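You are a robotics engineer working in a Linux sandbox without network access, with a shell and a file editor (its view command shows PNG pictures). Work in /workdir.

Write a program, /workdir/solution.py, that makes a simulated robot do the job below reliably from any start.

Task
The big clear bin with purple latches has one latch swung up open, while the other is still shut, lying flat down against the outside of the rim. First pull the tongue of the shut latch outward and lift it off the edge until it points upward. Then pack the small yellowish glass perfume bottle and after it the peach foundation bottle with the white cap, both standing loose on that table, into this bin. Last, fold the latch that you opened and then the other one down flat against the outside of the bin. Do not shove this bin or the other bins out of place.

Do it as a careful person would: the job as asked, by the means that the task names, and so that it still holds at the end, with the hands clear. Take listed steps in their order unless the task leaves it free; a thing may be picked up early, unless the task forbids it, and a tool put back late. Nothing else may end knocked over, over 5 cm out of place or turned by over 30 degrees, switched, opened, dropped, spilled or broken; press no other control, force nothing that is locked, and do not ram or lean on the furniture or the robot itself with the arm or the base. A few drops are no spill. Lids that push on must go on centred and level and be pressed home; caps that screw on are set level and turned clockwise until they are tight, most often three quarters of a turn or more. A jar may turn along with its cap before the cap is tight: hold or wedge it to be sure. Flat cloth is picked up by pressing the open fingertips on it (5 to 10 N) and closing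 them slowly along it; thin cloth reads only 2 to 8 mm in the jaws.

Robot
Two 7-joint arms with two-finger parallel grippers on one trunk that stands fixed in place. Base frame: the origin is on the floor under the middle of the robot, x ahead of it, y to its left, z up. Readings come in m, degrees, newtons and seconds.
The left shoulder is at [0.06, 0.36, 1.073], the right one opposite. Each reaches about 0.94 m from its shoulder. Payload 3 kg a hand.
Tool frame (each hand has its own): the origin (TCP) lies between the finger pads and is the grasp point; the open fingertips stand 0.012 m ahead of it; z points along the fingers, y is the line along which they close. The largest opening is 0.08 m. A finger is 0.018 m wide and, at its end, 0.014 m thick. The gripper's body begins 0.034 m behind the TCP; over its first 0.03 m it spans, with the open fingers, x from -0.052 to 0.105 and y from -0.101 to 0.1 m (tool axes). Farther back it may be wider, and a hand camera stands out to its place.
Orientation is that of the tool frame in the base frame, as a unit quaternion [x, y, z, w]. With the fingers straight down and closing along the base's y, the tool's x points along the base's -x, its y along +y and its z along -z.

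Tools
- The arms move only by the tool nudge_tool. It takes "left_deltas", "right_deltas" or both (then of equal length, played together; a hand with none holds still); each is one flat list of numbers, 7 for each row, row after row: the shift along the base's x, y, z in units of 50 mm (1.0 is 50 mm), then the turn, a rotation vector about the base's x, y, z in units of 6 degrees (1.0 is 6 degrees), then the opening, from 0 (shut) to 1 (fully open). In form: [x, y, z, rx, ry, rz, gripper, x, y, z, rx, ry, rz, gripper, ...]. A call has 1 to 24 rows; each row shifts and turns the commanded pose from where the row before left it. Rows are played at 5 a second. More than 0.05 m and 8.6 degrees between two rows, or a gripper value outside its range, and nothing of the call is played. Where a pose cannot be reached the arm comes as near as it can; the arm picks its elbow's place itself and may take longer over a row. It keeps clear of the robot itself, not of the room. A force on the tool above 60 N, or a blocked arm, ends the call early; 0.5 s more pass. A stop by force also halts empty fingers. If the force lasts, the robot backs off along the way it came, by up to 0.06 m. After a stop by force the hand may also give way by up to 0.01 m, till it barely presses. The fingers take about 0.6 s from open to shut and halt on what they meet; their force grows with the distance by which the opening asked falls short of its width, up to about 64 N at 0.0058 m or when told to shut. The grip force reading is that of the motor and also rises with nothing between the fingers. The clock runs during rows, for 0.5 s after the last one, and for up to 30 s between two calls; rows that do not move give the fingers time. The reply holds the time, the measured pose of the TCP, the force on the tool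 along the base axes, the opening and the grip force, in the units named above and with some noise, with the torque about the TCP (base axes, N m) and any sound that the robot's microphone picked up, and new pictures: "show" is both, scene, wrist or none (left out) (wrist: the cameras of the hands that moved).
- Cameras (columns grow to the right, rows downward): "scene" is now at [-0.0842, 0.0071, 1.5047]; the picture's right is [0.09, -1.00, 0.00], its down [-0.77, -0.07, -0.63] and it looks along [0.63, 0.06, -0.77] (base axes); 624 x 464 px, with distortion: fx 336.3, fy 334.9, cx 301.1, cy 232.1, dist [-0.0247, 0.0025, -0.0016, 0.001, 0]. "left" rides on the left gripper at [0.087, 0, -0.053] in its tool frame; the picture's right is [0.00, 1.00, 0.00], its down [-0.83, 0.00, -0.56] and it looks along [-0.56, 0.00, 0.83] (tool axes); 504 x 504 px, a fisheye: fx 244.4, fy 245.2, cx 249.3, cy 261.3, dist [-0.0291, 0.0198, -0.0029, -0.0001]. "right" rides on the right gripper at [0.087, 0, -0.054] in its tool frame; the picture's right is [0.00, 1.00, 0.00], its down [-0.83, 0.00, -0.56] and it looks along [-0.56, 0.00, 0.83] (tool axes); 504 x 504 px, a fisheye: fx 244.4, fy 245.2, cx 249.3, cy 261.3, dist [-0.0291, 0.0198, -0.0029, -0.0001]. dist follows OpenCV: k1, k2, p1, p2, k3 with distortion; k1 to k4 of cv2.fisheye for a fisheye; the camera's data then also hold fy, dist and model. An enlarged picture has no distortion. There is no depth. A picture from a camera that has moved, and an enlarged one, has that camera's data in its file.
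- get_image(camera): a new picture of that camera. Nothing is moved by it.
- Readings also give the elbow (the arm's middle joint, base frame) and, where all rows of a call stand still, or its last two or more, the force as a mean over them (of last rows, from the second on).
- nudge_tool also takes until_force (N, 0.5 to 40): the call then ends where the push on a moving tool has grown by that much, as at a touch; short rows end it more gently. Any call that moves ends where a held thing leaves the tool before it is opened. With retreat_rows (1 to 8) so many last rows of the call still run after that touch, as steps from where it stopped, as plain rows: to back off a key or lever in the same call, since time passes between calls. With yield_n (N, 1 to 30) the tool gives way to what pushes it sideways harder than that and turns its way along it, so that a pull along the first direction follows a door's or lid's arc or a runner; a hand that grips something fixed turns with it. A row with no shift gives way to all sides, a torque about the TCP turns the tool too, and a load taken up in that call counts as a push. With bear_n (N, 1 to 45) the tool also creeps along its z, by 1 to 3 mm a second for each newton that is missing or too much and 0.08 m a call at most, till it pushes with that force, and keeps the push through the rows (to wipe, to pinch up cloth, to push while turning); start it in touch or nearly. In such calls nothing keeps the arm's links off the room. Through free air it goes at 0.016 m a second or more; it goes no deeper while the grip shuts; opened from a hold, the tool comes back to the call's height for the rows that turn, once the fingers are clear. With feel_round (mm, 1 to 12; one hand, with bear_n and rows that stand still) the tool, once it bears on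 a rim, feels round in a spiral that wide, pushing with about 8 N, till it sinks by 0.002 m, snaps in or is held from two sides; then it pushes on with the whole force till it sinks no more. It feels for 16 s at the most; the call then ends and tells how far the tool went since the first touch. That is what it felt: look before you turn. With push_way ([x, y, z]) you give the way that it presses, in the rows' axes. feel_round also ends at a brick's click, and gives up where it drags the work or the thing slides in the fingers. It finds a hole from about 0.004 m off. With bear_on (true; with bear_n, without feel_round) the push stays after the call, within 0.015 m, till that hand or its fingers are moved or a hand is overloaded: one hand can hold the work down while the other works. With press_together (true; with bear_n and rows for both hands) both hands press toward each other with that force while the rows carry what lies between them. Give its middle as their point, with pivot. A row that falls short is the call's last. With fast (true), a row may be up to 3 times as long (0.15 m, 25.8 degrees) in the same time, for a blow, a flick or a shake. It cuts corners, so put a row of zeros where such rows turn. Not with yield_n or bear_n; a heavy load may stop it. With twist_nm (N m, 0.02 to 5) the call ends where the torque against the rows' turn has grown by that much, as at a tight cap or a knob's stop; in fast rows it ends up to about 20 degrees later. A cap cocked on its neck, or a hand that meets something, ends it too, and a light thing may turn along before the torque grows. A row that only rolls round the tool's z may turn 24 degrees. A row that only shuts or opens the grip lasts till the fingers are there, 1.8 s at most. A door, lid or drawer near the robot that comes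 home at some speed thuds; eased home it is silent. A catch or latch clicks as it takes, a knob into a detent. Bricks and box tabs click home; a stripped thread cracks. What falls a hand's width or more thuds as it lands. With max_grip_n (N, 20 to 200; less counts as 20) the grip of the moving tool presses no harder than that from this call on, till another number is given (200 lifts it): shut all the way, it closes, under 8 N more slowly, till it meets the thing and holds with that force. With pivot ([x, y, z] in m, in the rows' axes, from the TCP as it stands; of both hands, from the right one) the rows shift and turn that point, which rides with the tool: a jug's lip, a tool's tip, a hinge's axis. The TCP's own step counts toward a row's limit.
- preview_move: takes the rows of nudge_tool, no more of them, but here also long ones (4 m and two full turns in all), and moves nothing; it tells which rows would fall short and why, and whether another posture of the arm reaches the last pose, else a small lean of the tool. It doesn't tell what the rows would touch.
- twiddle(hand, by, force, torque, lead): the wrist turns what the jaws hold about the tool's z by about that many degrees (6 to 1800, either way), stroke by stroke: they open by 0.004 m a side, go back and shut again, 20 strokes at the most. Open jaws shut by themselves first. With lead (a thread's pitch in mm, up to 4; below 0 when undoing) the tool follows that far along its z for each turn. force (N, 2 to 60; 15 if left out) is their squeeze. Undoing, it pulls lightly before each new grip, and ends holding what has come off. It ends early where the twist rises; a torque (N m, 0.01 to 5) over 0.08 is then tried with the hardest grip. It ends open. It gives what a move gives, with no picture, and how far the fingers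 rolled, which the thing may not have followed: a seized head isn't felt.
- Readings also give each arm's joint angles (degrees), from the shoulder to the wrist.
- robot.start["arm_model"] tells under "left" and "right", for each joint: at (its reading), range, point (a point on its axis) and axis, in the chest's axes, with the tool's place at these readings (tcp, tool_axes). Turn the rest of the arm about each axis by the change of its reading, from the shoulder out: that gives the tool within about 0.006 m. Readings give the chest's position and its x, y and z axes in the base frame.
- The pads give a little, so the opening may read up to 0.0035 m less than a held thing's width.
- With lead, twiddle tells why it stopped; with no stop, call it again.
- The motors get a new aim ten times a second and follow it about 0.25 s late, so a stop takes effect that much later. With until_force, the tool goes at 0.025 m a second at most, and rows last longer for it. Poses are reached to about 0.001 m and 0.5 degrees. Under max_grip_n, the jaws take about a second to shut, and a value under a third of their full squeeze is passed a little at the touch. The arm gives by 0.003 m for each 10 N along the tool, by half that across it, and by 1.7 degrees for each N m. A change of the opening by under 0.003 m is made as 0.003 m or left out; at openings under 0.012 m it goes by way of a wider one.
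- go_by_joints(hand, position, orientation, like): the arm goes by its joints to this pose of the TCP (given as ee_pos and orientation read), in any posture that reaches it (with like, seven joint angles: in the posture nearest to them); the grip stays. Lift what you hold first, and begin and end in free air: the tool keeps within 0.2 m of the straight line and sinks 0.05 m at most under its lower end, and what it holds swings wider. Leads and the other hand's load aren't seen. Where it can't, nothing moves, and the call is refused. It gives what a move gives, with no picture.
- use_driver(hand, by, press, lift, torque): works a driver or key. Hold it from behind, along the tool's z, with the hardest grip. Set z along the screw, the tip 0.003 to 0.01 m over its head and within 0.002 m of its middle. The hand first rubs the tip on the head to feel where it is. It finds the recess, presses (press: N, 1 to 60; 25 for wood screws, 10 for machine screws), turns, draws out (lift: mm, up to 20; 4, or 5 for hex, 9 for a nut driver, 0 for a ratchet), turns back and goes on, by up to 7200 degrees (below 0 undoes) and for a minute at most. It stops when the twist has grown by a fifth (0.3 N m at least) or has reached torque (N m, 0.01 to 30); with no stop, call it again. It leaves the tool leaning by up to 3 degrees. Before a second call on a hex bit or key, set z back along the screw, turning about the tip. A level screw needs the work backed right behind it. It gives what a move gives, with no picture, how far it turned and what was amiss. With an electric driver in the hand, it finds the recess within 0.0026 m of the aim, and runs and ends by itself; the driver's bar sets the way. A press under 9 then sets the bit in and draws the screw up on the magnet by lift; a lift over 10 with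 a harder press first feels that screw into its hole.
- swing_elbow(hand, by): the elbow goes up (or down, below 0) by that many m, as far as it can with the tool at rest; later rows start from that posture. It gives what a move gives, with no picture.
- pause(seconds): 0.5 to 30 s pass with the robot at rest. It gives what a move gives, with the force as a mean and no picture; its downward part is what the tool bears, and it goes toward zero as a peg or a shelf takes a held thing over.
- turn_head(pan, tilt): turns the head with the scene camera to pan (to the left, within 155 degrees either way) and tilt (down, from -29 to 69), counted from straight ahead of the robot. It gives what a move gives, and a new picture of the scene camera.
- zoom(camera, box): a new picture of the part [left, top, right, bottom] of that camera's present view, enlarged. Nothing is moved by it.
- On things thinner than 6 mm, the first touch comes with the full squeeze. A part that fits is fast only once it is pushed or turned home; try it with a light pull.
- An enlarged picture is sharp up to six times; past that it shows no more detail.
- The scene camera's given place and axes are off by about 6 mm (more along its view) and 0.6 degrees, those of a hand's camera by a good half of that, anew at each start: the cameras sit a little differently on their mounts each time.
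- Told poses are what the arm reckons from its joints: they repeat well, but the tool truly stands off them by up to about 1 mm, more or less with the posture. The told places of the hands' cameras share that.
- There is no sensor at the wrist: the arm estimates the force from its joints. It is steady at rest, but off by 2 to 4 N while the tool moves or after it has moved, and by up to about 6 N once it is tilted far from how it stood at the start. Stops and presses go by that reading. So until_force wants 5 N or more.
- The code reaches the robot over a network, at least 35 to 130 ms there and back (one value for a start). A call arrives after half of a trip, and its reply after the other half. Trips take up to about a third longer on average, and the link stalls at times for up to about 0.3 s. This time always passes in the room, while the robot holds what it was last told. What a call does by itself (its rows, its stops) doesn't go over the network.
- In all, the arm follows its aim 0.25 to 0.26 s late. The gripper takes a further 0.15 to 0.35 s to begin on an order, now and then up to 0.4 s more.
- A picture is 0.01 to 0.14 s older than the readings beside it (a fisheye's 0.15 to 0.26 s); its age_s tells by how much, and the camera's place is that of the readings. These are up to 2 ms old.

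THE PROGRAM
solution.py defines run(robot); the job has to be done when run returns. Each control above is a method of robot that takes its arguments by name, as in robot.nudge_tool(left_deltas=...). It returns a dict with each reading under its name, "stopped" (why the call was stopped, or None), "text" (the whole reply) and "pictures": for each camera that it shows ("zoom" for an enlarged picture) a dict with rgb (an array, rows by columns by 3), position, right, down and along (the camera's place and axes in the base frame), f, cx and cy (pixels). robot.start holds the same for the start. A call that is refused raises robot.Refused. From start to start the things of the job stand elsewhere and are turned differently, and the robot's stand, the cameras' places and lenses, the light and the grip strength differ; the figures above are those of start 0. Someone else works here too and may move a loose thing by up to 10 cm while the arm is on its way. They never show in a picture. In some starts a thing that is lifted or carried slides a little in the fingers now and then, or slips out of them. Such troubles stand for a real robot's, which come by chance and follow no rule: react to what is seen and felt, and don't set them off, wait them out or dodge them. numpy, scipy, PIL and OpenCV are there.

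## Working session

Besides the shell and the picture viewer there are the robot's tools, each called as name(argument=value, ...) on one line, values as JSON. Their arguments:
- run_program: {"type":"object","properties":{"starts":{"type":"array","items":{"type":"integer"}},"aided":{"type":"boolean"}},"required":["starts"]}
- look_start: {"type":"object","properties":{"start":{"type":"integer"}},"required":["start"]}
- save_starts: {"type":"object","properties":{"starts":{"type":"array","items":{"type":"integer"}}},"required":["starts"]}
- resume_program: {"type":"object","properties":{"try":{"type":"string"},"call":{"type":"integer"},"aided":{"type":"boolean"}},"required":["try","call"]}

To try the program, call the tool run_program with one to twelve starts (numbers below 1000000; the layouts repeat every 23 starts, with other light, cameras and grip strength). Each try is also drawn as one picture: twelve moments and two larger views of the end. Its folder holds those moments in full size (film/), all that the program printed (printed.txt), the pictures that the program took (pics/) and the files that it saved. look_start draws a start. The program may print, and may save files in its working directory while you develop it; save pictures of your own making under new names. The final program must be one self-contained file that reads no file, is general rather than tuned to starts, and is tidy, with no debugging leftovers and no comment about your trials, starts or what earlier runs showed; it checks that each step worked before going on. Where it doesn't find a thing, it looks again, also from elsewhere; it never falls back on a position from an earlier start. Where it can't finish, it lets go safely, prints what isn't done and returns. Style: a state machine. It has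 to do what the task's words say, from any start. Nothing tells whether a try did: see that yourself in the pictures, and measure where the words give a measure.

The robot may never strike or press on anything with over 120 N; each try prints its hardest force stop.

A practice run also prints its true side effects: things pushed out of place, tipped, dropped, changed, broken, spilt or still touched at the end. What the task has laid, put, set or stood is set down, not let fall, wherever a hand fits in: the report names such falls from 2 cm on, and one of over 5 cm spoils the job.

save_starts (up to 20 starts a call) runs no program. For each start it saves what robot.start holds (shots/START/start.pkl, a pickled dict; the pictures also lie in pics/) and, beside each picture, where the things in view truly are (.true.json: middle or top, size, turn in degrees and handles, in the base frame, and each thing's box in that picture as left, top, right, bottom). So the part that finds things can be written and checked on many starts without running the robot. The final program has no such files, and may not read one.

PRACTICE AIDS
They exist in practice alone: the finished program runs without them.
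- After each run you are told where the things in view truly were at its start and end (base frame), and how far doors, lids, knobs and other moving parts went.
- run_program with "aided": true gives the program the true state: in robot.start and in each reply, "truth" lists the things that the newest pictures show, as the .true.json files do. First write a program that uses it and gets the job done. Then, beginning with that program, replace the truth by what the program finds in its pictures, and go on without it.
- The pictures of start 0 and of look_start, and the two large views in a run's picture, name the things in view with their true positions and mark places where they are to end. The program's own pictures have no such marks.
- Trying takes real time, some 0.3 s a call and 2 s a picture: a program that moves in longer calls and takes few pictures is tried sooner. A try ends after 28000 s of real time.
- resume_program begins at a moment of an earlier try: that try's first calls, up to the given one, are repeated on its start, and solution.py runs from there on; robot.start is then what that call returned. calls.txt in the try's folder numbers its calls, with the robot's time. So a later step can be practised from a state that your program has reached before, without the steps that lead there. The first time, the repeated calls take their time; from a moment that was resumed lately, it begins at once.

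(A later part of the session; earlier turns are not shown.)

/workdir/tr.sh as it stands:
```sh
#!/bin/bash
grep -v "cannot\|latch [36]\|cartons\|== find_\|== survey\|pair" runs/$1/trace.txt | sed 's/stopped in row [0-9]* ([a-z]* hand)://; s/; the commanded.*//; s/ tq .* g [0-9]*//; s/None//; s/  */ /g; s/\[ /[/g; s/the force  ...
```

```bash
cd /workdir && for r in 072_start2314 072_start2309; do bash tr.sh $r | sed -n '3,36p' | cut -c1-105; echo; done
```

```text
 find perf 3 (1, ([0.672, -0.475, 0.782])) 0.87 [([-0., -1., -0.])]
 right False [0.635 -0.463 0.927] to [0.635 -0.463 0.832] lean 50 w 60.1 [0. -0.5 0.1] 
PICK: the right hand did not get through: out of reach
 elbow [0.1039, -0.189, 1.348] [-0.1329, -0.449, 1.321] [11.2, -51.6, -37.0, 129.0, -28.0, 95.3, -16.9] 
 find perf 3 (1, ([0.675, -0.477, 0.782])) 0.76 [([3., -3., -0.])]
 find foun 3 (1, ([0.709, -0.232, 0.796])) 0.90 [([-1., -1., -0.])]
== pick t=148
 find perf 3 (1, ([0.672, -0.475, 0.782])) 0.86 [([0., -1., -0.])]
 right True [0.671 -0.474 0.852] to [0.672 -0.475 0.852] lean 40 w 60.1 [-0.9 -0.5 -0.8] 
 find perf 1 (1, ([0.666, -0.472, 0.782])) 0.55 [([-6., 2., -0.])]
 right True [0.672 -0.474 0.802] to [0.672 -0.475 0.802] lean 40 w 60.1 [-0.1 0.4 -0.8] 
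 right True [0.672 -0.474 0.802] to [0.672 -0.475 0.802] lean 40 w 36.0 [0.1 0.2 -0.2] 
== set_aside t=184
 right False [0.669 -0.083 0.802] to [0.668 -0.083 0.782] lean 40 w 36.0 [0. 1.3 1.4] touch
 right False [0.669 -0.083 0.802] to [0.668 -0.083 0.782] lean 40 w 36.0 [-1. 0.5 1.3] touch
== pick t=204
 find perf 3 (1, ([0.67 , -0.085, 0.782])) 0.78 [([0., -1., -0.])]
 left True [0.67 -0.083 0.851] to [0.67 -0.085 0.852] lean 1 w 60.1 [1.2 0.6 3.1] 
 find perf 1 (1, ([0.67 , -0.084, 0.782])) 0.89 [([0., 0., -0.])]
 left True [0.669 -0.083 0.801] to [0.67 -0.085 0.802] lean 1 w 60.1 [-2.9 -1.6 0.3] 
 left True [0.669 -0.083 0.801] to [0.67 -0.085 0.802] lean 1 w 35.7 [-2.8 -1.7 0.4] 
== stow t=241
 left False [0.733 0.312 0.853] to [0.733 0.312 0.834] lean 0 w 35.7 [0.6 0. -0.1] touch
 left False [0.733 0.312 0.853] to [0.733 0.312 0.834] lean 0 w 35.7 [-0.1 0.4 1.4] touch
== check_packed t=263
 find perf 3 (1, ([0.735, 0.31 , 0.834])) 0.73 [([1., -1., -0.])]
 find perf 3 (0, ([0.766, 0.327, 0.76 ])) 0.26 [([32., 16., -74.])]
 find perf 3 (1, ([0.738, 0.309, 0.817])) 0.44 [([4., -2., -17.])]
 find perf 3 (1, ([0.721, 0.311, 0.857])) 0.37 [([-13., 0., 23.])]
Done.

 find perf 3 (1, ([0.733, -0.345, 0.795])) 0.88 [([0., -1., -0.])]
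PICK: 'Type' object has no attribute 'room'
 find perf 3 (1, ([0.734, -0.346, 0.795])) 0.81 [([1., -2., -0.])]
 find foun 3 (1, ([0.67 , -0.123, 0.809])) 0.92 [([1., -2., -0.])]
== pick t=132
 find perf 3 (1, ([0.733, -0.345, 0.795])) 0.86 [([-0., -1., -0.])]
 right True [0.733 -0.346 0.865] to [0.733 -0.345 0.865] lean 12 w 60.0 [-0.1 0.6 0.1] 
 find perf 1 (1, ([0.734, -0.345, 0.795])) 0.92 [([1., -1., -0.])]
 right False [0.733 -0.345 0.825] to [0.733 -0.345 0.815] lean 12 w 60.0 [0.5 1.1 -0.7] touch
PICK: the right hand did not get through: touch
 find perf 3 (1, ([0.735, -0.346, 0.795])) 0.84 [([2., -2., -0.])]
 find foun 3 (1, ([0.67 , -0.123, 0.809])) 0.90 [([1., -2., -0.])]
== pick t=175
 find perf 3 (1, ([0.733, -0.345, 0.795])) 0.87 [([0., -1., -0.])]
 right True [0.733 -0.345 0.864] to [0.733 -0.345 0.865] lean 27 w 60.0 [0.2 1. -0.4] 
 find perf 1 (1, ([0.733, -0.345, 0.795])) 0.81 [([-0., -1., -0.])]
 right True [0.733 -0.346 0.815] to [0.733 -0.345 0.815] lean 27 w 60.0 [0.9 -0.2 -0.8] 
 right True [0.733 -0.346 0.815] to [0.733 -0.345 0.815] lean 27 w 39.0 [0.5 -0.2 -1.2] 
== set_aside t=207
 right False [0.705 0.001 0.818] to [0.705 0.002 0.795] lean 24 w 38.2 [-0.3 1.2 -1.2] touch
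 right False [0.705 0.002 0.817] to [0.705 0.002 0.795] lean 24 w 38.2 [-1. 1.5 -0.2] touch
== pick t=223
 find perf 3 (1, ([0.703, 0.004, 0.795])) 0.82 [([1., -1., -0.])]
 elbow [-0.13, -0.5651, 1.243] [-0.1329, -0.4549, 1.319] [12.6, -52.1, -37.5, 128.8, -28.9, 96.0, -16.0] 
 left True [0.703 0.004 0.865] to [0.703 0.004 0.865] lean 0 w 60.0 [-1.3 1.5 0.5] 
 find perf 1 (1, ([0.702, 0.006, 0.795])) 0.57 [([0., 1., -0.])]
 left True [0.704 0.004 0.815] to [0.703 0.004 0.815] lean 0 w 60.0 [-1.2 0. 1.5] 
 left True [0.704 0.004 0.815] to [0.703 0.004 0.815] lean 0 w 36.8 [-1.1 0.1 1.6] 
== stow t=266
 left False [0.727 0.351 0.867] to [0.727 0.351 0.85 ] lean 0 w 36.8 [0. 0.7 -0.1] touch
 left False [0.727 0.351 0.867] to [0.727 0.351 0.85 ] lean 0 w 36.8 [-0.1 0.3 1. ] touch
== check_packed t=290
 find perf 3 (1, ([0.728, 0.349, 0.85 ])) 0.64 [([-1., -1., 3.])]
 find perf 3 (0, ([0.771, 0.351, 0.773])) 0.26 [([42., 1., -74.])]
```

```bash
cd /workdir && ls && wc -l src/*.py && cat under.py
```

```text
brief.py
col.py
collect.py
crop.py
d_load.py
d_log.py
dbg.py
dev.py
drop.py
dropin.py
e1.py
e10.py
e11.py
e12.py
e13.py
e14.py
e15.py
e16.py
e2.py
e3.py
e4.py
e5.py
e6.py
e7.py
e8.py
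e9.py
ed.py
ev.py
g.py
hz.py
lbrief.py
lib.py
lint.py
mont.py
nook.py
nosqueeze.py
only_find.py
only_latch.py
ortho.py
pics
pressdbg.py
probe.py
pur.py
resume.py
resume2.py
resume3.py
runs
shots
solution.py
solution_clean_v7.py
solution_clean_v9.py
src
src_v1
src_v2
src_v3
src_v4
src_v5
src_v6
src_v7
src_v8
src_v9
standwall.py
start0
t13.py
t_blk.py
t_blk2.py
t_bot.py
t_brace.py
t_c18.py
t_c2.py
t_c3.py
t_cap.py
t_cap2.py
t_carve.py
t_col.py
t_f.py
t_fit.py
t_fit2.py
t_hi.py
t_inbin.py
t_kit.py
t_l2.py
t_lat.py
t_lat2.py
t_m.py
t_mc.py
t_mc2.py
t_ov.py
t_pair.py
t_plan.py
t_reach.py
t_ref.py
t_rim.py
t_show.py
t_tight.py
tr.py
tr.sh
tr2.py
under.py
v
wall.py
  110 src/a_base.py
   90 src/b_picture.py
  167 src/c_latch.py
  283 src/d_table.py
   75 src/e_bin.py
  161 src/g_arm.py
  288 src/h_plan.py
  642 src/j_job.py
 1816 total

# ---- development: slide the perfume under the rim of the bin behind it first
def _harness():
    def next_step(self):
        self.opened = True
        return State.FIND_CARTONS if len(self.to_pack()) == 2 else State.DONE
    Job.next_step = next_step
    pick = Job.pick; done = []
    def pick_(self):
        if not done:
            done.append(1); b = self.look_closely(PERFUME); R = b.nook.room(); C = b.nook.cells[R <= 0]
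            d = level(C[np.argmin(np.linalg.norm(C - b.nook.around, axis=1))] - b.base); w = unit(d); arm = self.use(self.arms[1])
            a = (b.base + 0.065 * UP - 0.004 * w, hand_down(w, 50)); e = shifted(a, -0.035 * w + 0.03 * UP)
            arm.opening = 0.06; self.approach(arm, e); arm.follow([a], step=0.005); arm.jaws(0, max_grip_n=25)
            arm.follow([shifted(a, d - 0.011 * w + 0.001 * UP)], step=0.003, until_force=6); arm.jaws(0.045); arm.jaws(0.06)
            arm.follow([shifted(arm.aim, -0.05 * w + 0.04 * UP)], step=0.01); print('    STOOD', d)
        return pick(self)
    Job.pick = pick_
_harness()
```

```bash
cd /workdir && cat src/j_job.py
```

```text
# ---------------------------------------------------------------- the job

class State(Enum):
    FIND_BIN = auto()
    PULL_TONGUE = auto()
    LIFT_TONGUE = auto()
    FIND_CARTONS = auto()
    SURVEY_TABLE = auto()
    PICK = auto()
    RAKE = auto()
    PULL_OUT = auto()
    SET_ASIDE = auto()
    STOW = auto()
    CHECK_PACKED = auto()
    FOLD_LATCH = auto()
    PRESS_HOME = auto()
    DONE = auto()
    GIVEN_UP = auto()


AFTER_TROUBLE = {
    State.FIND_BIN: State.FIND_BIN,
    State.PULL_TONGUE: State.FIND_BIN,
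    State.LIFT_TONGUE: State.FIND_BIN,
    State.FIND_CARTONS: State.FIND_BIN,
    State.SURVEY_TABLE: State.SURVEY_TABLE,
    State.PICK: State.SURVEY_TABLE,
    State.RAKE: State.SURVEY_TABLE,
    State.PULL_OUT: State.SURVEY_TABLE,
    State.SET_ASIDE: State.SURVEY_TABLE,
    State.STOW: State.FIND_BIN,
    State.CHECK_PACKED: State.SURVEY_TABLE,
    State.FOLD_LATCH: State.FIND_BIN,
    State.PRESS_HOME: State.FIND_BIN,
}
MOST_TROUBLES = {State.PICK: 15, State.RAKE: 6, State.SET_ASIDE: 10, State.STOW: 10, State.FOLD_LATCH: 5}   # else 3
MOST_STATES = 160

# Views of a latch from well above: how far outside the bin, and how far short of the latch.
HIGH_VIEWS = (0.19, 0.1), (0.11, -0.03), (-0.08, 0.05)
# Close views of it: dip and swing.
CALIBRATION_VIEWS = (90, 40), (85, 10), (60, -10), (55, 30), (30, 20), (30, -25)
QUICK_VIEWS = (90, 40), (75, 20), (65, -5)

# A latch's angles.
SHUT_ANGLE = 5.5         # under this it is in its catch
HANGING_ANGLE = 25       # under this it hangs before its catch
OPEN_ANGLE = 168

# Where the end of the outer finger's pad goes: mm outward and upward from the hinge.
# To hook the tongue, each with the hand's dip:
HOOK_IN = (14, -41, 55), (-13, -41, 55), (-13, -38.5, 66)
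# To lift it, each under the angle that it brings the tongue to:
SWEEP_UP = {-90: (-12.5, -41), 15: (-12, -35), 30: (-2.5, -33), 57: (4, -27), 90: (8, -17), 120: (7, -8),
            144: (8, 8), 165: (5, 14), 180: (0, 17)}
SWEEP_DIP = 55
# To fold it:
SWEEP_DOWN = (-24, 10), (-2, 10), (6, 6), (12, 2), (14, -5), (12.5, -10), (11, -15), (10, -26)
FOLD_OPENING = 0.034
# To press it home, and to back the bin's other end meanwhile:
PRESS_FROM = 16, -23
BACK_FROM = 7, -11
PRESS_DIP = 70
PRESS_TRAVELS = 0.034, 0.041, 0.044    # of each hand, attempt by attempt; the arms give by most of it

# Heights of the empty hand over the table.
TRAVEL_HEIGHT = 0.30
HOVER_HEIGHT = 0.24

SURE = 0.33              # least score at which a bottle counts as seen
NOOK_RADIUS = 0.09       # a bottle so near another bin gets a look from straight above


class Job:
    def __init__(self, robot):
        self.robot = robot
        self.arms = [Arm(robot, side) for side in ('left', 'right')]
        self.lookout_height = min(arm.rest[0][2] for arm in self.arms) - 0.08
        self.bin = None
        self.table = None
        self.bin_spots = []
        self.loose = {}          # bottles by kind
        self.packed = {}
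        self.unseen_in_bin = {}  # bottles that left the fingers over the bin and have not been seen since
        self.blocked = []        # poses at which a hand met something on its way to a bottle
        self.doubted = []        # places at which a glance did not find a bottle again
        self.misses = []         # places at which a close look did not find the bottle to pack next
        self.tried_spots = []    # at which that bottle has been set aside
        self.move = None         # of the bottle in the hand
        self.opened = False
        self.folded = 0
        self.troubles = Counter()

    # ------------------------------------------------------------ the state machine

    def run(self):
        state = State.FIND_BIN
        for _ in range(MOST_STATES):
            if state in (State.DONE, State.GIVEN_UP):
                break
            try:
                state = getattr(self, state.name.lower())()
            except Exception as trouble:
                print(f'{state.name}: {trouble}')
                self.troubles[state] += 1
                self.withdraw()
                state = AFTER_TROUBLE[state] if self.troubles[state] < MOST_TROUBLES.get(state, 3) else State.GIVEN_UP
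        self.withdraw()
        print('Done.' if state is State.DONE else 'Not done: ' + '; '.join(self.left_to_do()) + '.')

    def left_to_do(self):
        return (([] if self.opened else ['open the shut latch'])
                + [f'pack the {kind.name}' for kind in self.to_pack()]
                + ['fold the latch that was shut', 'fold the other latch'][self.folded:])

    def to_pack(self):
        return [kind for kind in (PERFUME, FOUNDATION) if kind not in self.packed]

    def next_step(self):
        if not self.to_pack():
            return State.FOLD_LATCH if self.folded < 2 else State.DONE
        angle = self.bin.latch(0).angle
        if self.opened and angle > OPEN_ANGLE:
            return State.FIND_CARTONS
        return State.PULL_TONGUE if angle < SHUT_ANGLE else State.LIFT_TONGUE

    def make_safe(self):
        """Set a bottle that is still held down on the nearest free place of the table."""
        if self.move is None:
            return
        grip = self.move.grip
        arm, planner = grip.arm, self.planner(grip.kind)
        spots = sorted(planner.free_spots(), key=lambda spot: np.linalg.norm(spot - arm.aim[0]))
        targets = (target for spot in spots for target, _ in planner.set_downs(grip, spot))
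        try:
            self.set_down(next(targets, self.move.grasp))
        except (Trouble, self.robot.Refused) as trouble:
            print(f'setting the bottle down: {trouble}')
        if self.move:
            arm.follow([lifted(arm.aim, -0.35)], step=0.005, until_force=6)
            self.let_go()

    def withdraw(self):
        self.make_safe()
        for arm in self.arms:
            try:
                self.park(arm)
            except (Trouble, self.robot.Refused) as trouble:
                print(f'withdrawing: {trouble}')

    # ------------------------------------------------------------ getting about and looking

    def over_table(self, height):
        return self.bin.centre[2] + height

    def travel_height(self):
        return self.over_table(TRAVEL_HEIGHT) if self.bin else self.lookout_height

    def park(self, arm):
        if np.linalg.norm(arm.aim[0] - arm.rest[0]) < 0.05:
            return
        arrived = arm.follow(arm.route(arm.rest, self.travel_height()))
        if not arrived and arm.pose[0][2] < self.travel_height() - 0.02:
            raise arm.stoppage()
        if not arrived or arm.is_tangled():
            arm.untangle()

    def use(self, arm):
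        """Get the other arm out of this one's way."""
        for other in self.arms:
            if other is not arm:
                self.park(other)
        return arm

    def best_arm(self, pose):
        return self.use(max(self.arms, key=lambda arm: arm.spare_reach(pose)))

    def pictures_from(self, arm, poses):
        """Pictures from those of the poses that the arm gets to."""
        pictures = []
        for pose in poses:
            way = [pose] if pictures else arm.route(pose, self.travel_height())
            if arm.can_follow(way):
                arm.go(way[0], step=0.03)
                arm.opening = MAX_OPENING
                arm.arrive(*way)
                pictures.append(arm.look())
        return pictures

    def look_at(self, arm, target, distance, slope, swings):
        pictures = self.pictures_from(arm, [arm.view_of(target, distance, slope, swing) for swing in swings])
        if len(pictures) < 2:
            raise Trouble(f'the {arm.side} hand gets no view of {np.round(target, 2)}')
        return [self.table.view(picture) for picture in pictures]

    def measure(self, arm, latch):
        """Look at a latch closely. A hand's first look also calibrates its camera."""
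        calibrate = arm.mount is None
        views = CALIBRATION_VIEWS if calibrate else QUICK_VIEWS
        pictures = self.pictures_from(arm, [arm.leaned(latch.view(*view), latch.hinge) for view in views])
        mount = np.zeros(6) if calibrate else arm.mount
        latch, arm.mount = measure_latch(pictures, latch, 0.008 if self.bin else 0.2, mount, calibrate)
        return latch

    def remeasure(self, arm, index):
        self.bin.latches[index] = self.measure(arm, self.bin.latch(index))
        return self.bin.latch(index)

    def planner(self, *kinds):
        """A planner that keeps clear of all bottles but those of the given kinds."""
        others = [bottle for bottle in (*self.loose.values(), *self.packed.values()) if bottle.kind not in kinds]
        return Planner(self.arms, self.bin, self.table, self.bin_spots, others, self.blocked, self.tried_spots)

    # ------------------------------------------------------------ finding things

    def expected_latches(self):
        """The two latches roughly: as last measured, or else where the first pictures show them."""
        if self.bin:
            return self.bin.latches
        return self.sight_latches([Picture(data) for data in self.robot.start['pictures'].values()])

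    def search_latches(self):
        """The two latches roughly, from a sweep of each hand's camera."""
        pictures = []
        for arm in self.arms:
            over = level(arm.shoulder) + self.lookout_height * UP
            poses = [(over + 0.5 * way, hand_down(way)) for way in heading([-35, 0, 35])]
            pictures += self.pictures_from(self.use(arm), poses)
        return self.sight_latches(pictures)

    def sight_latches(self, far_pictures):
        """Pictures from afar may leave the latches' height open. Settle it before a hand comes near them."""
        pictures = []
        for guess in reversed(find_latch_pair(far_pictures)):
            over = level(guess.hinge) + self.lookout_height * UP
            poses = [(over + out * guess.out - short * guess.ahead, guess.hand(90)) for out, short in HIGH_VIEWS]
            arm = self.best_arm(poses[0])
            pictures += self.pictures_from(arm, map(arm.drawn_in, poses))
        return find_latch_pair(pictures)

    def measure_bin(self, guesses):
        if not guesses:
            raise Trouble('no bin with two purple latches is in view')
        latches = []
        for guess in guesses:
            if self.bin:
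                guess = replace(guess, hinge=level(guess.hinge) + self.over_table(HINGE_HEIGHT) * UP)
            latches.append(self.measure(self.best_arm(guess.view(45, 0)), guess))
        latches = min(([first, second] for first in latches[0].readings() for second in latches[1].readings()),
                      key=lambda both: abs(both[0].hinge[2] - both[1].hinge[2]) > 0.008)
        apart = latches[1].hinge - latches[0].hinge
        if abs(np.linalg.norm(apart) - HINGE_SPAN) > 0.012 or abs(apart[2]) > 0.008:
            raise Trouble('the purple things are not the latches of the big bin')
        if self.bin:
            return Bin(sorted(latches, key=lambda latch: -latch.out @ self.bin.latches[0].out))
        return Bin(sorted(latches, key=lambda latch: latch.angle))

    def find_bin(self):
        try:
            self.bin = self.measure_bin(self.expected_latches())
        except Trouble as trouble:
            print(f'Searching for the bin, since {trouble}.')
            self.bin = self.measure_bin(self.search_latches())
        self.table = self.table or TableMap(self.bin.centre - 0.42 * self.bin.axes[:, 1])
        return self.next_step()

    def find_cartons(self):
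        """Look for level places in the bin. Those seen before still count if a bottle now hides them."""
        latch = self.bin.latch(0)
        over = self.bin.centre + (RIM_HEIGHT + 0.1) * UP
        arm = self.best_arm((over, hand_down(latch.ahead)))
        for shifts in ((-0.06, 0.06), (-0.1, 0, 0.1)):
            poses = [arm.drawn_in((over + shift * latch.out, hand_down(latch.ahead))) for shift in shifts]
            pictures = self.pictures_from(arm, poses)
            spots = find_cartons(pictures, self.bin.centre, self.bin.axes) if len(pictures) > 1 else []
            if len(spots) >= len(self.bin_spots):
                self.bin_spots = spots
            if len(self.bin_spots) > 2:
                break
        if not self.bin_spots:
            raise Trouble('no level place for the bottles is seen in the bin')
        return State.CHECK_PACKED if self.to_pack()[0] in self.unseen_in_bin else State.SURVEY_TABLE

    def survey_table(self):
        """Find the loose bottles and the bare table: beside the shut latch first, then all round the bin."""
        self.loose = {}
        latch = self.bin.latch(0)
        everywhere = grid(self.table.around, 0.9, 0.005).reshape(-1, 3)
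        everywhere = everywhere[cdist(everywhere, [arm.shoulder for arm in self.arms]).min(1) < 1.0]
        everywhere = everywhere[count_near(everywhere, self.misses, 0.08) < 2]
        for out, ahead in ((0.27, 0), (0.1, -0.15), (0.5, -0.15), (0.75, 0), (-0.19, -0.3), (-0.55, 0)):
            target = latch.at(out, -HINGE_HEIGHT) + ahead * latch.ahead
            try:
                arm = self.best_arm((target + 0.2 * latch.out, hand_down(latch.ahead)))
                views = self.look_at(arm, target, 0.55, 36, (-30, 0, 30))
            except Trouble:
                continue
            for view in views:
                self.table.add(view)
            on_table = (self.table.at(self.table.room(), everywhere) > -0.08) & ~self.bin.covers(everywhere, -0.015)
            for kind in self.to_pack():
                if kind not in self.loose and on_table.any():
                    bottle, sure = find_bottle(views, kind, everywhere[on_table])
                    if sure > SURE:
                        self.loose[kind] = bottle
                        self.unseen_in_bin.pop(kind, None)
            if len(self.loose) == len(self.to_pack()):
                break
        kind = self.to_pack()[0]
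        if kind in self.loose:
            return State.PICK
        if not self.is_in_bin(kind):
            if kind not in self.unseen_in_bin:
                raise Trouble(f'the {kind.name} is nowhere in view')
            print(f'The {kind.name} left the fingers over the bin and is not on the table, but is not seen clearly.')
            self.packed[kind] = self.unseen_in_bin[kind]
        return self.next_step()

    def is_in_bin(self, kind):
        """Look into the bin for a bottle, and note it as packed if it is there."""
        near = np.mean([self.bin.centre, *self.bin_spots], axis=0)
        arm = self.best_arm((near, hand_down(self.bin.axes[:, 0])))
        places = grid(self.bin.centre, 0.23, 0.005).reshape(-1, 3)
        places = places[self.bin.covers(places, -0.02)]
        heights = self.bin_spots[0][2] - self.bin.centre[2], 0.005, 0.035, 0.075
        for distance, slope in ((0.3, 32), (0.33, 15)):
            views = self.look_at(arm, level(near) + self.over_table(0.08) * UP, distance, slope, (-35, 0, 35))
            bottle, sure = max((find_bottle(views, kind, places + height * UP, on_table=False) for height in heights),
                               key=lambda found: found[1])
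            if sure > SURE:
                self.packed[kind] = bottle
                return True
        return False

    # ------------------------------------------------------------ the latches

    def opening_arm(self):
        return self.best_arm(self.bin.latch(0).view(45, 0))

    def come_down_to(self, arm, pose):
        """Bring the hand down beside a latch, feeling for anything in the way."""
        above = raised(pose, self.over_table(HOVER_HEIGHT))
        arm.opening = MAX_OPENING
        arm.arrive(*arm.route(above, above[0][2]))
        arm.arrive(pose, step=0.005, until_force=12)

    def pull_tongue(self):
        """Lever the tongue out of its catch, the way a bottle opener works.

        The back of the outer pad hooks the tongue's end, and the hand tilts till its palm bears on the hinge.
        So the catch's force stays within the hand, and the bin is not dragged along when the hand rolls outward.
        """
        arm = self.opening_arm()
        latch = self.remeasure(arm, 0)
        for tilt in (12, 13, 14):
            outside, behind, hooked = (latch.finger_at(*step) for step in HOOK_IN)
            clamped = swung(hooked, latch.tongue(TONGUE_LENGTH), np.cross(hooked[1][:, 2], latch.ahead), tilt)
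            pulled, eased = (swung(pose, latch.hinge, np.cross(latch.out, UP), 20) for pose in (clamped, hooked))
            self.come_down_to(arm, outside)
            try:
                arm.go(behind, hooked, step=0.004, swing=3, settle=1)
                arm.go(clamped, swing=1, settle=2)
                arm.go(pulled, eased, swing=2)
            finally:
                arm.follow([latch.finger_at(-6, *HOOK_IN[0][1:]), outside], step=0.004, swing=3)
            latch = self.remeasure(arm, 0)
            if latch.angle >= SHUT_ANGLE:
                return State.LIFT_TONGUE
        raise Trouble('the tongue does not come out of its catch')

    def lift_tongue(self):
        """Swing the loose tongue up with one finger."""
        arm = self.opening_arm()
        latch = self.bin.latch(0)
        for _ in range(3):
            first = max(angle for angle in SWEEP_UP if angle < latch.angle - 20)
            path = [latch.finger_at(*point, SWEEP_DIP) for angle, point in SWEEP_UP.items() if angle >= first]
            self.come_down_to(arm, shifted(path[0], 0.035 * latch.out))
            arm.go(*path, step=0.004, settle=1)
            arm.go(shifted(arm.aim, 0.03 * latch.out), step=0.01)
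            latch = self.remeasure(arm, 0)
            if latch.angle > OPEN_ANGLE:
                self.opened = True
                return self.next_step()
        raise Trouble(f'the latch only opened to {latch.angle:.0f} degrees')

    def latch_to_fold(self):
        """The latch whose turn it is, measured anew, and the arm that saw it."""
        latch = self.bin.latch(self.folded)
        arm = self.best_arm((latch.hinge, latch.hand(90)))
        return self.remeasure(arm, self.folded), arm

    def note_folded(self, latch):
        if latch.angle >= SHUT_ANGLE:
            raise Trouble(f'the latch still stands off by {latch.angle:.0f} degrees')
        self.folded += 1
        return self.next_step()

    def fold_latch(self):
        latch, arm = self.latch_to_fold()
        if latch.angle >= SHUT_ANGLE:
            self.fold_down(arm, latch)
            latch, _ = self.latch_to_fold()
        return State.PRESS_HOME if SHUT_ANGLE <= latch.angle < HANGING_ANGLE else self.note_folded(latch)

    def fold_down(self, arm, latch):
        """Push the tongue out and down with one finger, then squeeze it home against the wall."""
        for along in (0, 0.015, 0.03):
            at = latch.nearer(along)
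            above = at.finger_at(SWEEP_DOWN[0][0], 45, 90, FOLD_OPENING)
            path = [at.finger_at(*point, 90, FOLD_OPENING) for point in SWEEP_DOWN]
            if arm.reaches(above, *path, raised(path[-1], above[0][2])):
                break
        arm.opening = FOLD_OPENING
        arm.arrive(*arm.route(above, above[0][2]))
        arm.arrive(path[0], step=0.012)
        arm.go(*path[1:], step=0.004, settle=1)
        for opening in (0.027, 0.021, 0.015, 0):
            arm.jaws(opening, max_grip_n=55)
        arm.jaws(FOLD_OPENING)
        arm.go(raised(arm.aim, above[0][2]), step=0.02)

    def press_home(self):
        """Where the catch is too stiff for the jaws, one arm pushes the tongue and the other backs the bin."""
        latch = self.bin.latch(self.folded)
        other_end = Latch(latch.at(-HINGE_SPAN, 0), -latch.out, 0.0)
        presser, backer = self.arms if latch.out[1] > 0 else self.arms[::-1]
        poses = {backer: self.push_pose(backer, other_end, BACK_FROM, (0.064, 0.09)),
                 presser: self.push_pose(presser, latch, PRESS_FROM, (0.03,))}
        self.use(backer)
        for arm, pose in poses.items():
            self.come_down_to(arm, pose)
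        outward = PRESS_TRAVELS[self.troubles[State.PRESS_HOME]] * latch.out
        shift_together(self.robot, {presser: -outward, backer: outward})
        shift_together(self.robot, {presser: outward, backer: -outward})
        for arm in self.arms:
            arm.arrive(raised(arm.aim, self.over_table(HOVER_HEIGHT)), step=0.02)
        return self.note_folded(self.latch_to_fold()[0])

    @staticmethod
    def push_pose(arm, latch, point, alongs):
        """A pose from which to push on an end of the bin, leaned no more than the arm's reach calls for."""
        for lean, along in product((0, 12, 24, 34), alongs):
            at = latch.nearer(along)
            pose = swung(at.finger_at(*point, PRESS_DIP), at.at(0, point[1] * MM), np.cross(at.ahead, UP), lean)
            if arm.reaches(pose):
                return pose
        raise Trouble(f'the {arm.side} hand does not reach its end of the bin')

    # ------------------------------------------------------------ the bottles

    def pick(self):
        """Take the next bottle; or the other one, to set it aside, if it may be what is in the way."""
        kind = self.to_pack()[0]
        bottle = self.look_closely(kind)
        move = self.choose_move(bottle, pack=True)
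        for other in list(self.loose.values()):
            if move is None and other.kind is not kind and self.hinders(other, bottle):
                bottle = self.look_closely(other.kind)
                move = self.choose_move(bottle, pack=False)
        if move is None:
            return State.PULL_OUT if self.loose[kind].standing else State.RAKE

        arm = self.use(move.grip.arm)
        arm.opening = move.grip.opening
        self.approach(arm, lifted(move.grasp, APPROACH))
        self.confirm_place(arm, bottle)
        self.feel_to(arm, move.grasp)
        arm.jaws(0, max_grip_n=35)
        self.move = move
        self.carry([lifted(arm.aim, 0.02)], step=0.008)
        return State.STOW if self.bin.covers(move.result.middle) else State.SET_ASIDE

    def hinders(self, other, bottle):
        return (np.linalg.norm(other.middle - bottle.middle) < 0.15
                or any(self.planner(bottle.kind, other.kind).moves(bottle))
                or not self.planner(bottle.kind).strokes(bottle))

    def look_closely(self, kind):
        near = level(self.loose[kind].middle) + self.over_table(0) * UP
        arm = self.best_arm((near + 0.2 * self.bin.latch(0).out, hand_down(self.bin.axes[:, 0])))
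        for distance, slope, swings in ((0.31, 38, (-35, 0, 35)), (0.34, 25, (50, 15, -15, -50))):
            views = self.look_at(arm, near + 0.04 * UP, distance, slope, swings)
            for view in views:
                self.table.add(view)
            bottle, sure = find_bottle(views, kind, grid(near, 0.15, 0.005).reshape(-1, 3))
            if sure > SURE:
                self.loose[kind] = bottle
                if bottle.standing and cdist(self.planner().guessed, [bottle.middle]).min(initial=1.0) < NOOK_RADIUS:
                    self.look_down_on(arm, bottle)
                return bottle
        self.misses.append(near)
        raise Trouble(f'the {kind.name} is not where it was seen')

    def look_down_on(self, arm, bottle):
        """See the room between a bottle and the bins behind it, which the bottle hides in slanting views."""
        for picture in self.pictures_from(arm, [arm.view_of(bottle.base, 0.35, 0, 105)]):
            view = self.table.view(picture)
            self.table.add(view)
            bottle.nook = map_nook(view, bottle)

    def choose_move(self, bottle, pack):
        """The best move that the robot says it can make, or None."""
        planner = self.planner(bottle.kind)
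        for move in islice(planner.moves(bottle, pack), 90):
            arm = self.use(move.grip.arm)
            way = [*self.way_to(arm, lifted(move.grasp, APPROACH)), move.grasp]
            if arm.can_follow(way):
                if arm.can_follow([*way, *planner.carry(move.grip, move.grasp, move.target), move.target]):
                    return move
        return None

    def way_to(self, arm, pose):
        return arm.route(pose, self.over_table(HOVER_HEIGHT + 0.02))

    def approach(self, arm, pose):
        arm.go(*self.way_to(arm, pose)[:-1])
        self.feel_to(arm, pose, step=0.025)

    def feel_to(self, arm, pose, step=0.005):
        if not arm.follow([pose], step=step, settle=2, until_force=9):
            self.blocked.append(arm.pose)
            raise arm.stoppage()

    def begin_stroke(self, opening):
        """Choose a stroke for the next bottle, and bring the hand to its entry."""
        kind = self.to_pack()[0]
        for stroke in self.planner(kind).strokes(self.loose[kind])[:30]:
            arm, end = self.use(stroke.arm), shifted(stroke.start, stroke.draw)
            if arm.can_follow([*self.way_to(arm, stroke.entry), stroke.start, end]):
                arm.opening = opening
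                self.approach(arm, stroke.entry)
                return stroke, arm
        raise Trouble(f'no hand gets at the {kind.name}')

    def end_stroke(self, stroke):
        stroke.arm.go(lifted(stroke.arm.aim, 0.04), step=0.015)
        before = self.loose[self.to_pack()[0]]
        if np.linalg.norm(self.look_closely(before.kind).middle - before.middle) < 0.003:
            self.blocked.append(stroke.entry)
            raise Trouble(f'the {before.kind.name} does not come along')
        return State.PICK

    def rake(self):
        """Draw a lying bottle that no hand can take out into the open."""
        stroke, arm = self.begin_stroke(0.0)
        arm.follow([raised(stroke.start, stroke.entry[0][2])], step=0.004, until_force=6)
        if not arm.follow([lifted(arm.aim, stroke.start[0][2] - arm.aim[0][2])], step=0.003, until_force=5):
            arm.follow([lifted(arm.aim, -0.002)])
        arm.follow([shifted(arm.aim, stroke.draw)], step=0.004, until_force=25)
        return self.end_stroke(stroke)

    def pull_out(self):
        """Slide a bottle that stands under a bin's rim out into the open."""
        stroke, arm = self.begin_stroke(BOTTLE_OPENING)
        arm.follow([stroke.start], step=0.004, settle=2, until_force=7)
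        arm.jaws(0, max_grip_n=20)
        arm.follow([shifted(arm.aim, stroke.draw)], step=0.004, until_force=15)
        arm.jaws(arm.width + 0.008)
        arm.jaws(BOTTLE_OPENING)
        return self.end_stroke(stroke)

    def confirm_place(self, arm, bottle):
        """Glance at the bottle from over it; not twice, if a closer look has shown it to be where it was."""
        if any(np.linalg.norm(bottle.middle - place) < 0.006 for place in self.doubted):
            return
        view = self.table.view(arm.look())
        near = grid(level(bottle.middle) + self.over_table(0) * UP, 0.045, 0.003).reshape(-1, 3)
        seen, sure = find_bottle([view], bottle.kind, near, standing=[bottle.standing])
        if sure < 0.15 or np.linalg.norm(np.cross(seen.middle - bottle.middle, bottle.axis)) > 0.01:
            self.doubted.append(bottle.middle)
            raise Trouble(f'the {bottle.kind.name} seems to have moved')

    def check_held(self):
        """Tell by the jaws whether the bottle is still in them, once they have had the time to close."""
        grip = self.move.grip
        arm, kind = grip.arm, grip.kind
        if 'left the tool' in (arm.reply['stopped'] or ''):
            arm.jaws(0)
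        if abs(arm.width - 2 * kind.radius) > 0.012:
            self.let_go()
            raise Trouble(f'the {kind.name} is not in the fingers')

    def carry(self, poses, step=0.025, **options):
        arm = self.move.grip.arm
        self.check_held()
        arrived = arm.follow(poses, step=step, swing=6, settle=2, **options)
        arm.aim, stoppage = arm.pose, arm.stoppage()
        self.check_held()
        if not arrived:
            raise stoppage

    def set_down(self, pose):
        """Carry the held bottle to a pose and lower it till it rests, which takes two touches at one height."""
        grip = self.move.grip
        arm, last = grip.arm, np.inf
        *across, above = self.planner(grip.kind).carry(grip, arm.aim, pose)
        self.carry(across)
        self.carry([above], until_force=15)
        for _ in range(5):
            touched = not arm.follow([lifted(pose, -0.02)], step=0.003, until_force=5)
            self.check_held()
            if not touched:
                raise Trouble('there is nothing under the bottle')
            if last - arm.pose[0][2] < 0.002:
                break
            last = arm.pose[0][2]
        if last > pose[0][2] + SLIDE:
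            raise Trouble('something is in the way of the bottle')
        self.let_go()

    def let_go(self):
        move, self.move = self.move, None
        arm, kind = move.grip.arm, move.grip.kind
        if self.bin.covers(arm.pose[0], 0.02):
            self.unseen_in_bin[kind] = Bottle(kind, level(arm.pose[0]) + self.bin_spots[0][2] * UP, UP)
        arm.jaws(arm.width + 0.008)
        arm.jaws(move.grip.opening)
        arm.follow([arm.drawn_in(lifted(arm.aim, 0.04))], step=0.015)

    def set_aside(self):
        bottle = self.move.result
        self.set_down(self.move.target)
        self.loose[bottle.kind] = bottle
        self.tried_spots.append(bottle.middle)
        return State.PICK

    def stow(self):
        kind = self.move.grip.kind
        self.set_down(self.move.target)
        del self.loose[kind]
        self.misses, self.tried_spots = [], []
        return State.CHECK_PACKED

    def check_packed(self):
        return self.next_step() if self.is_in_bin(self.to_pack()[0]) else State.SURVEY_TABLE


def run(robot):
    Job(robot).run()
```

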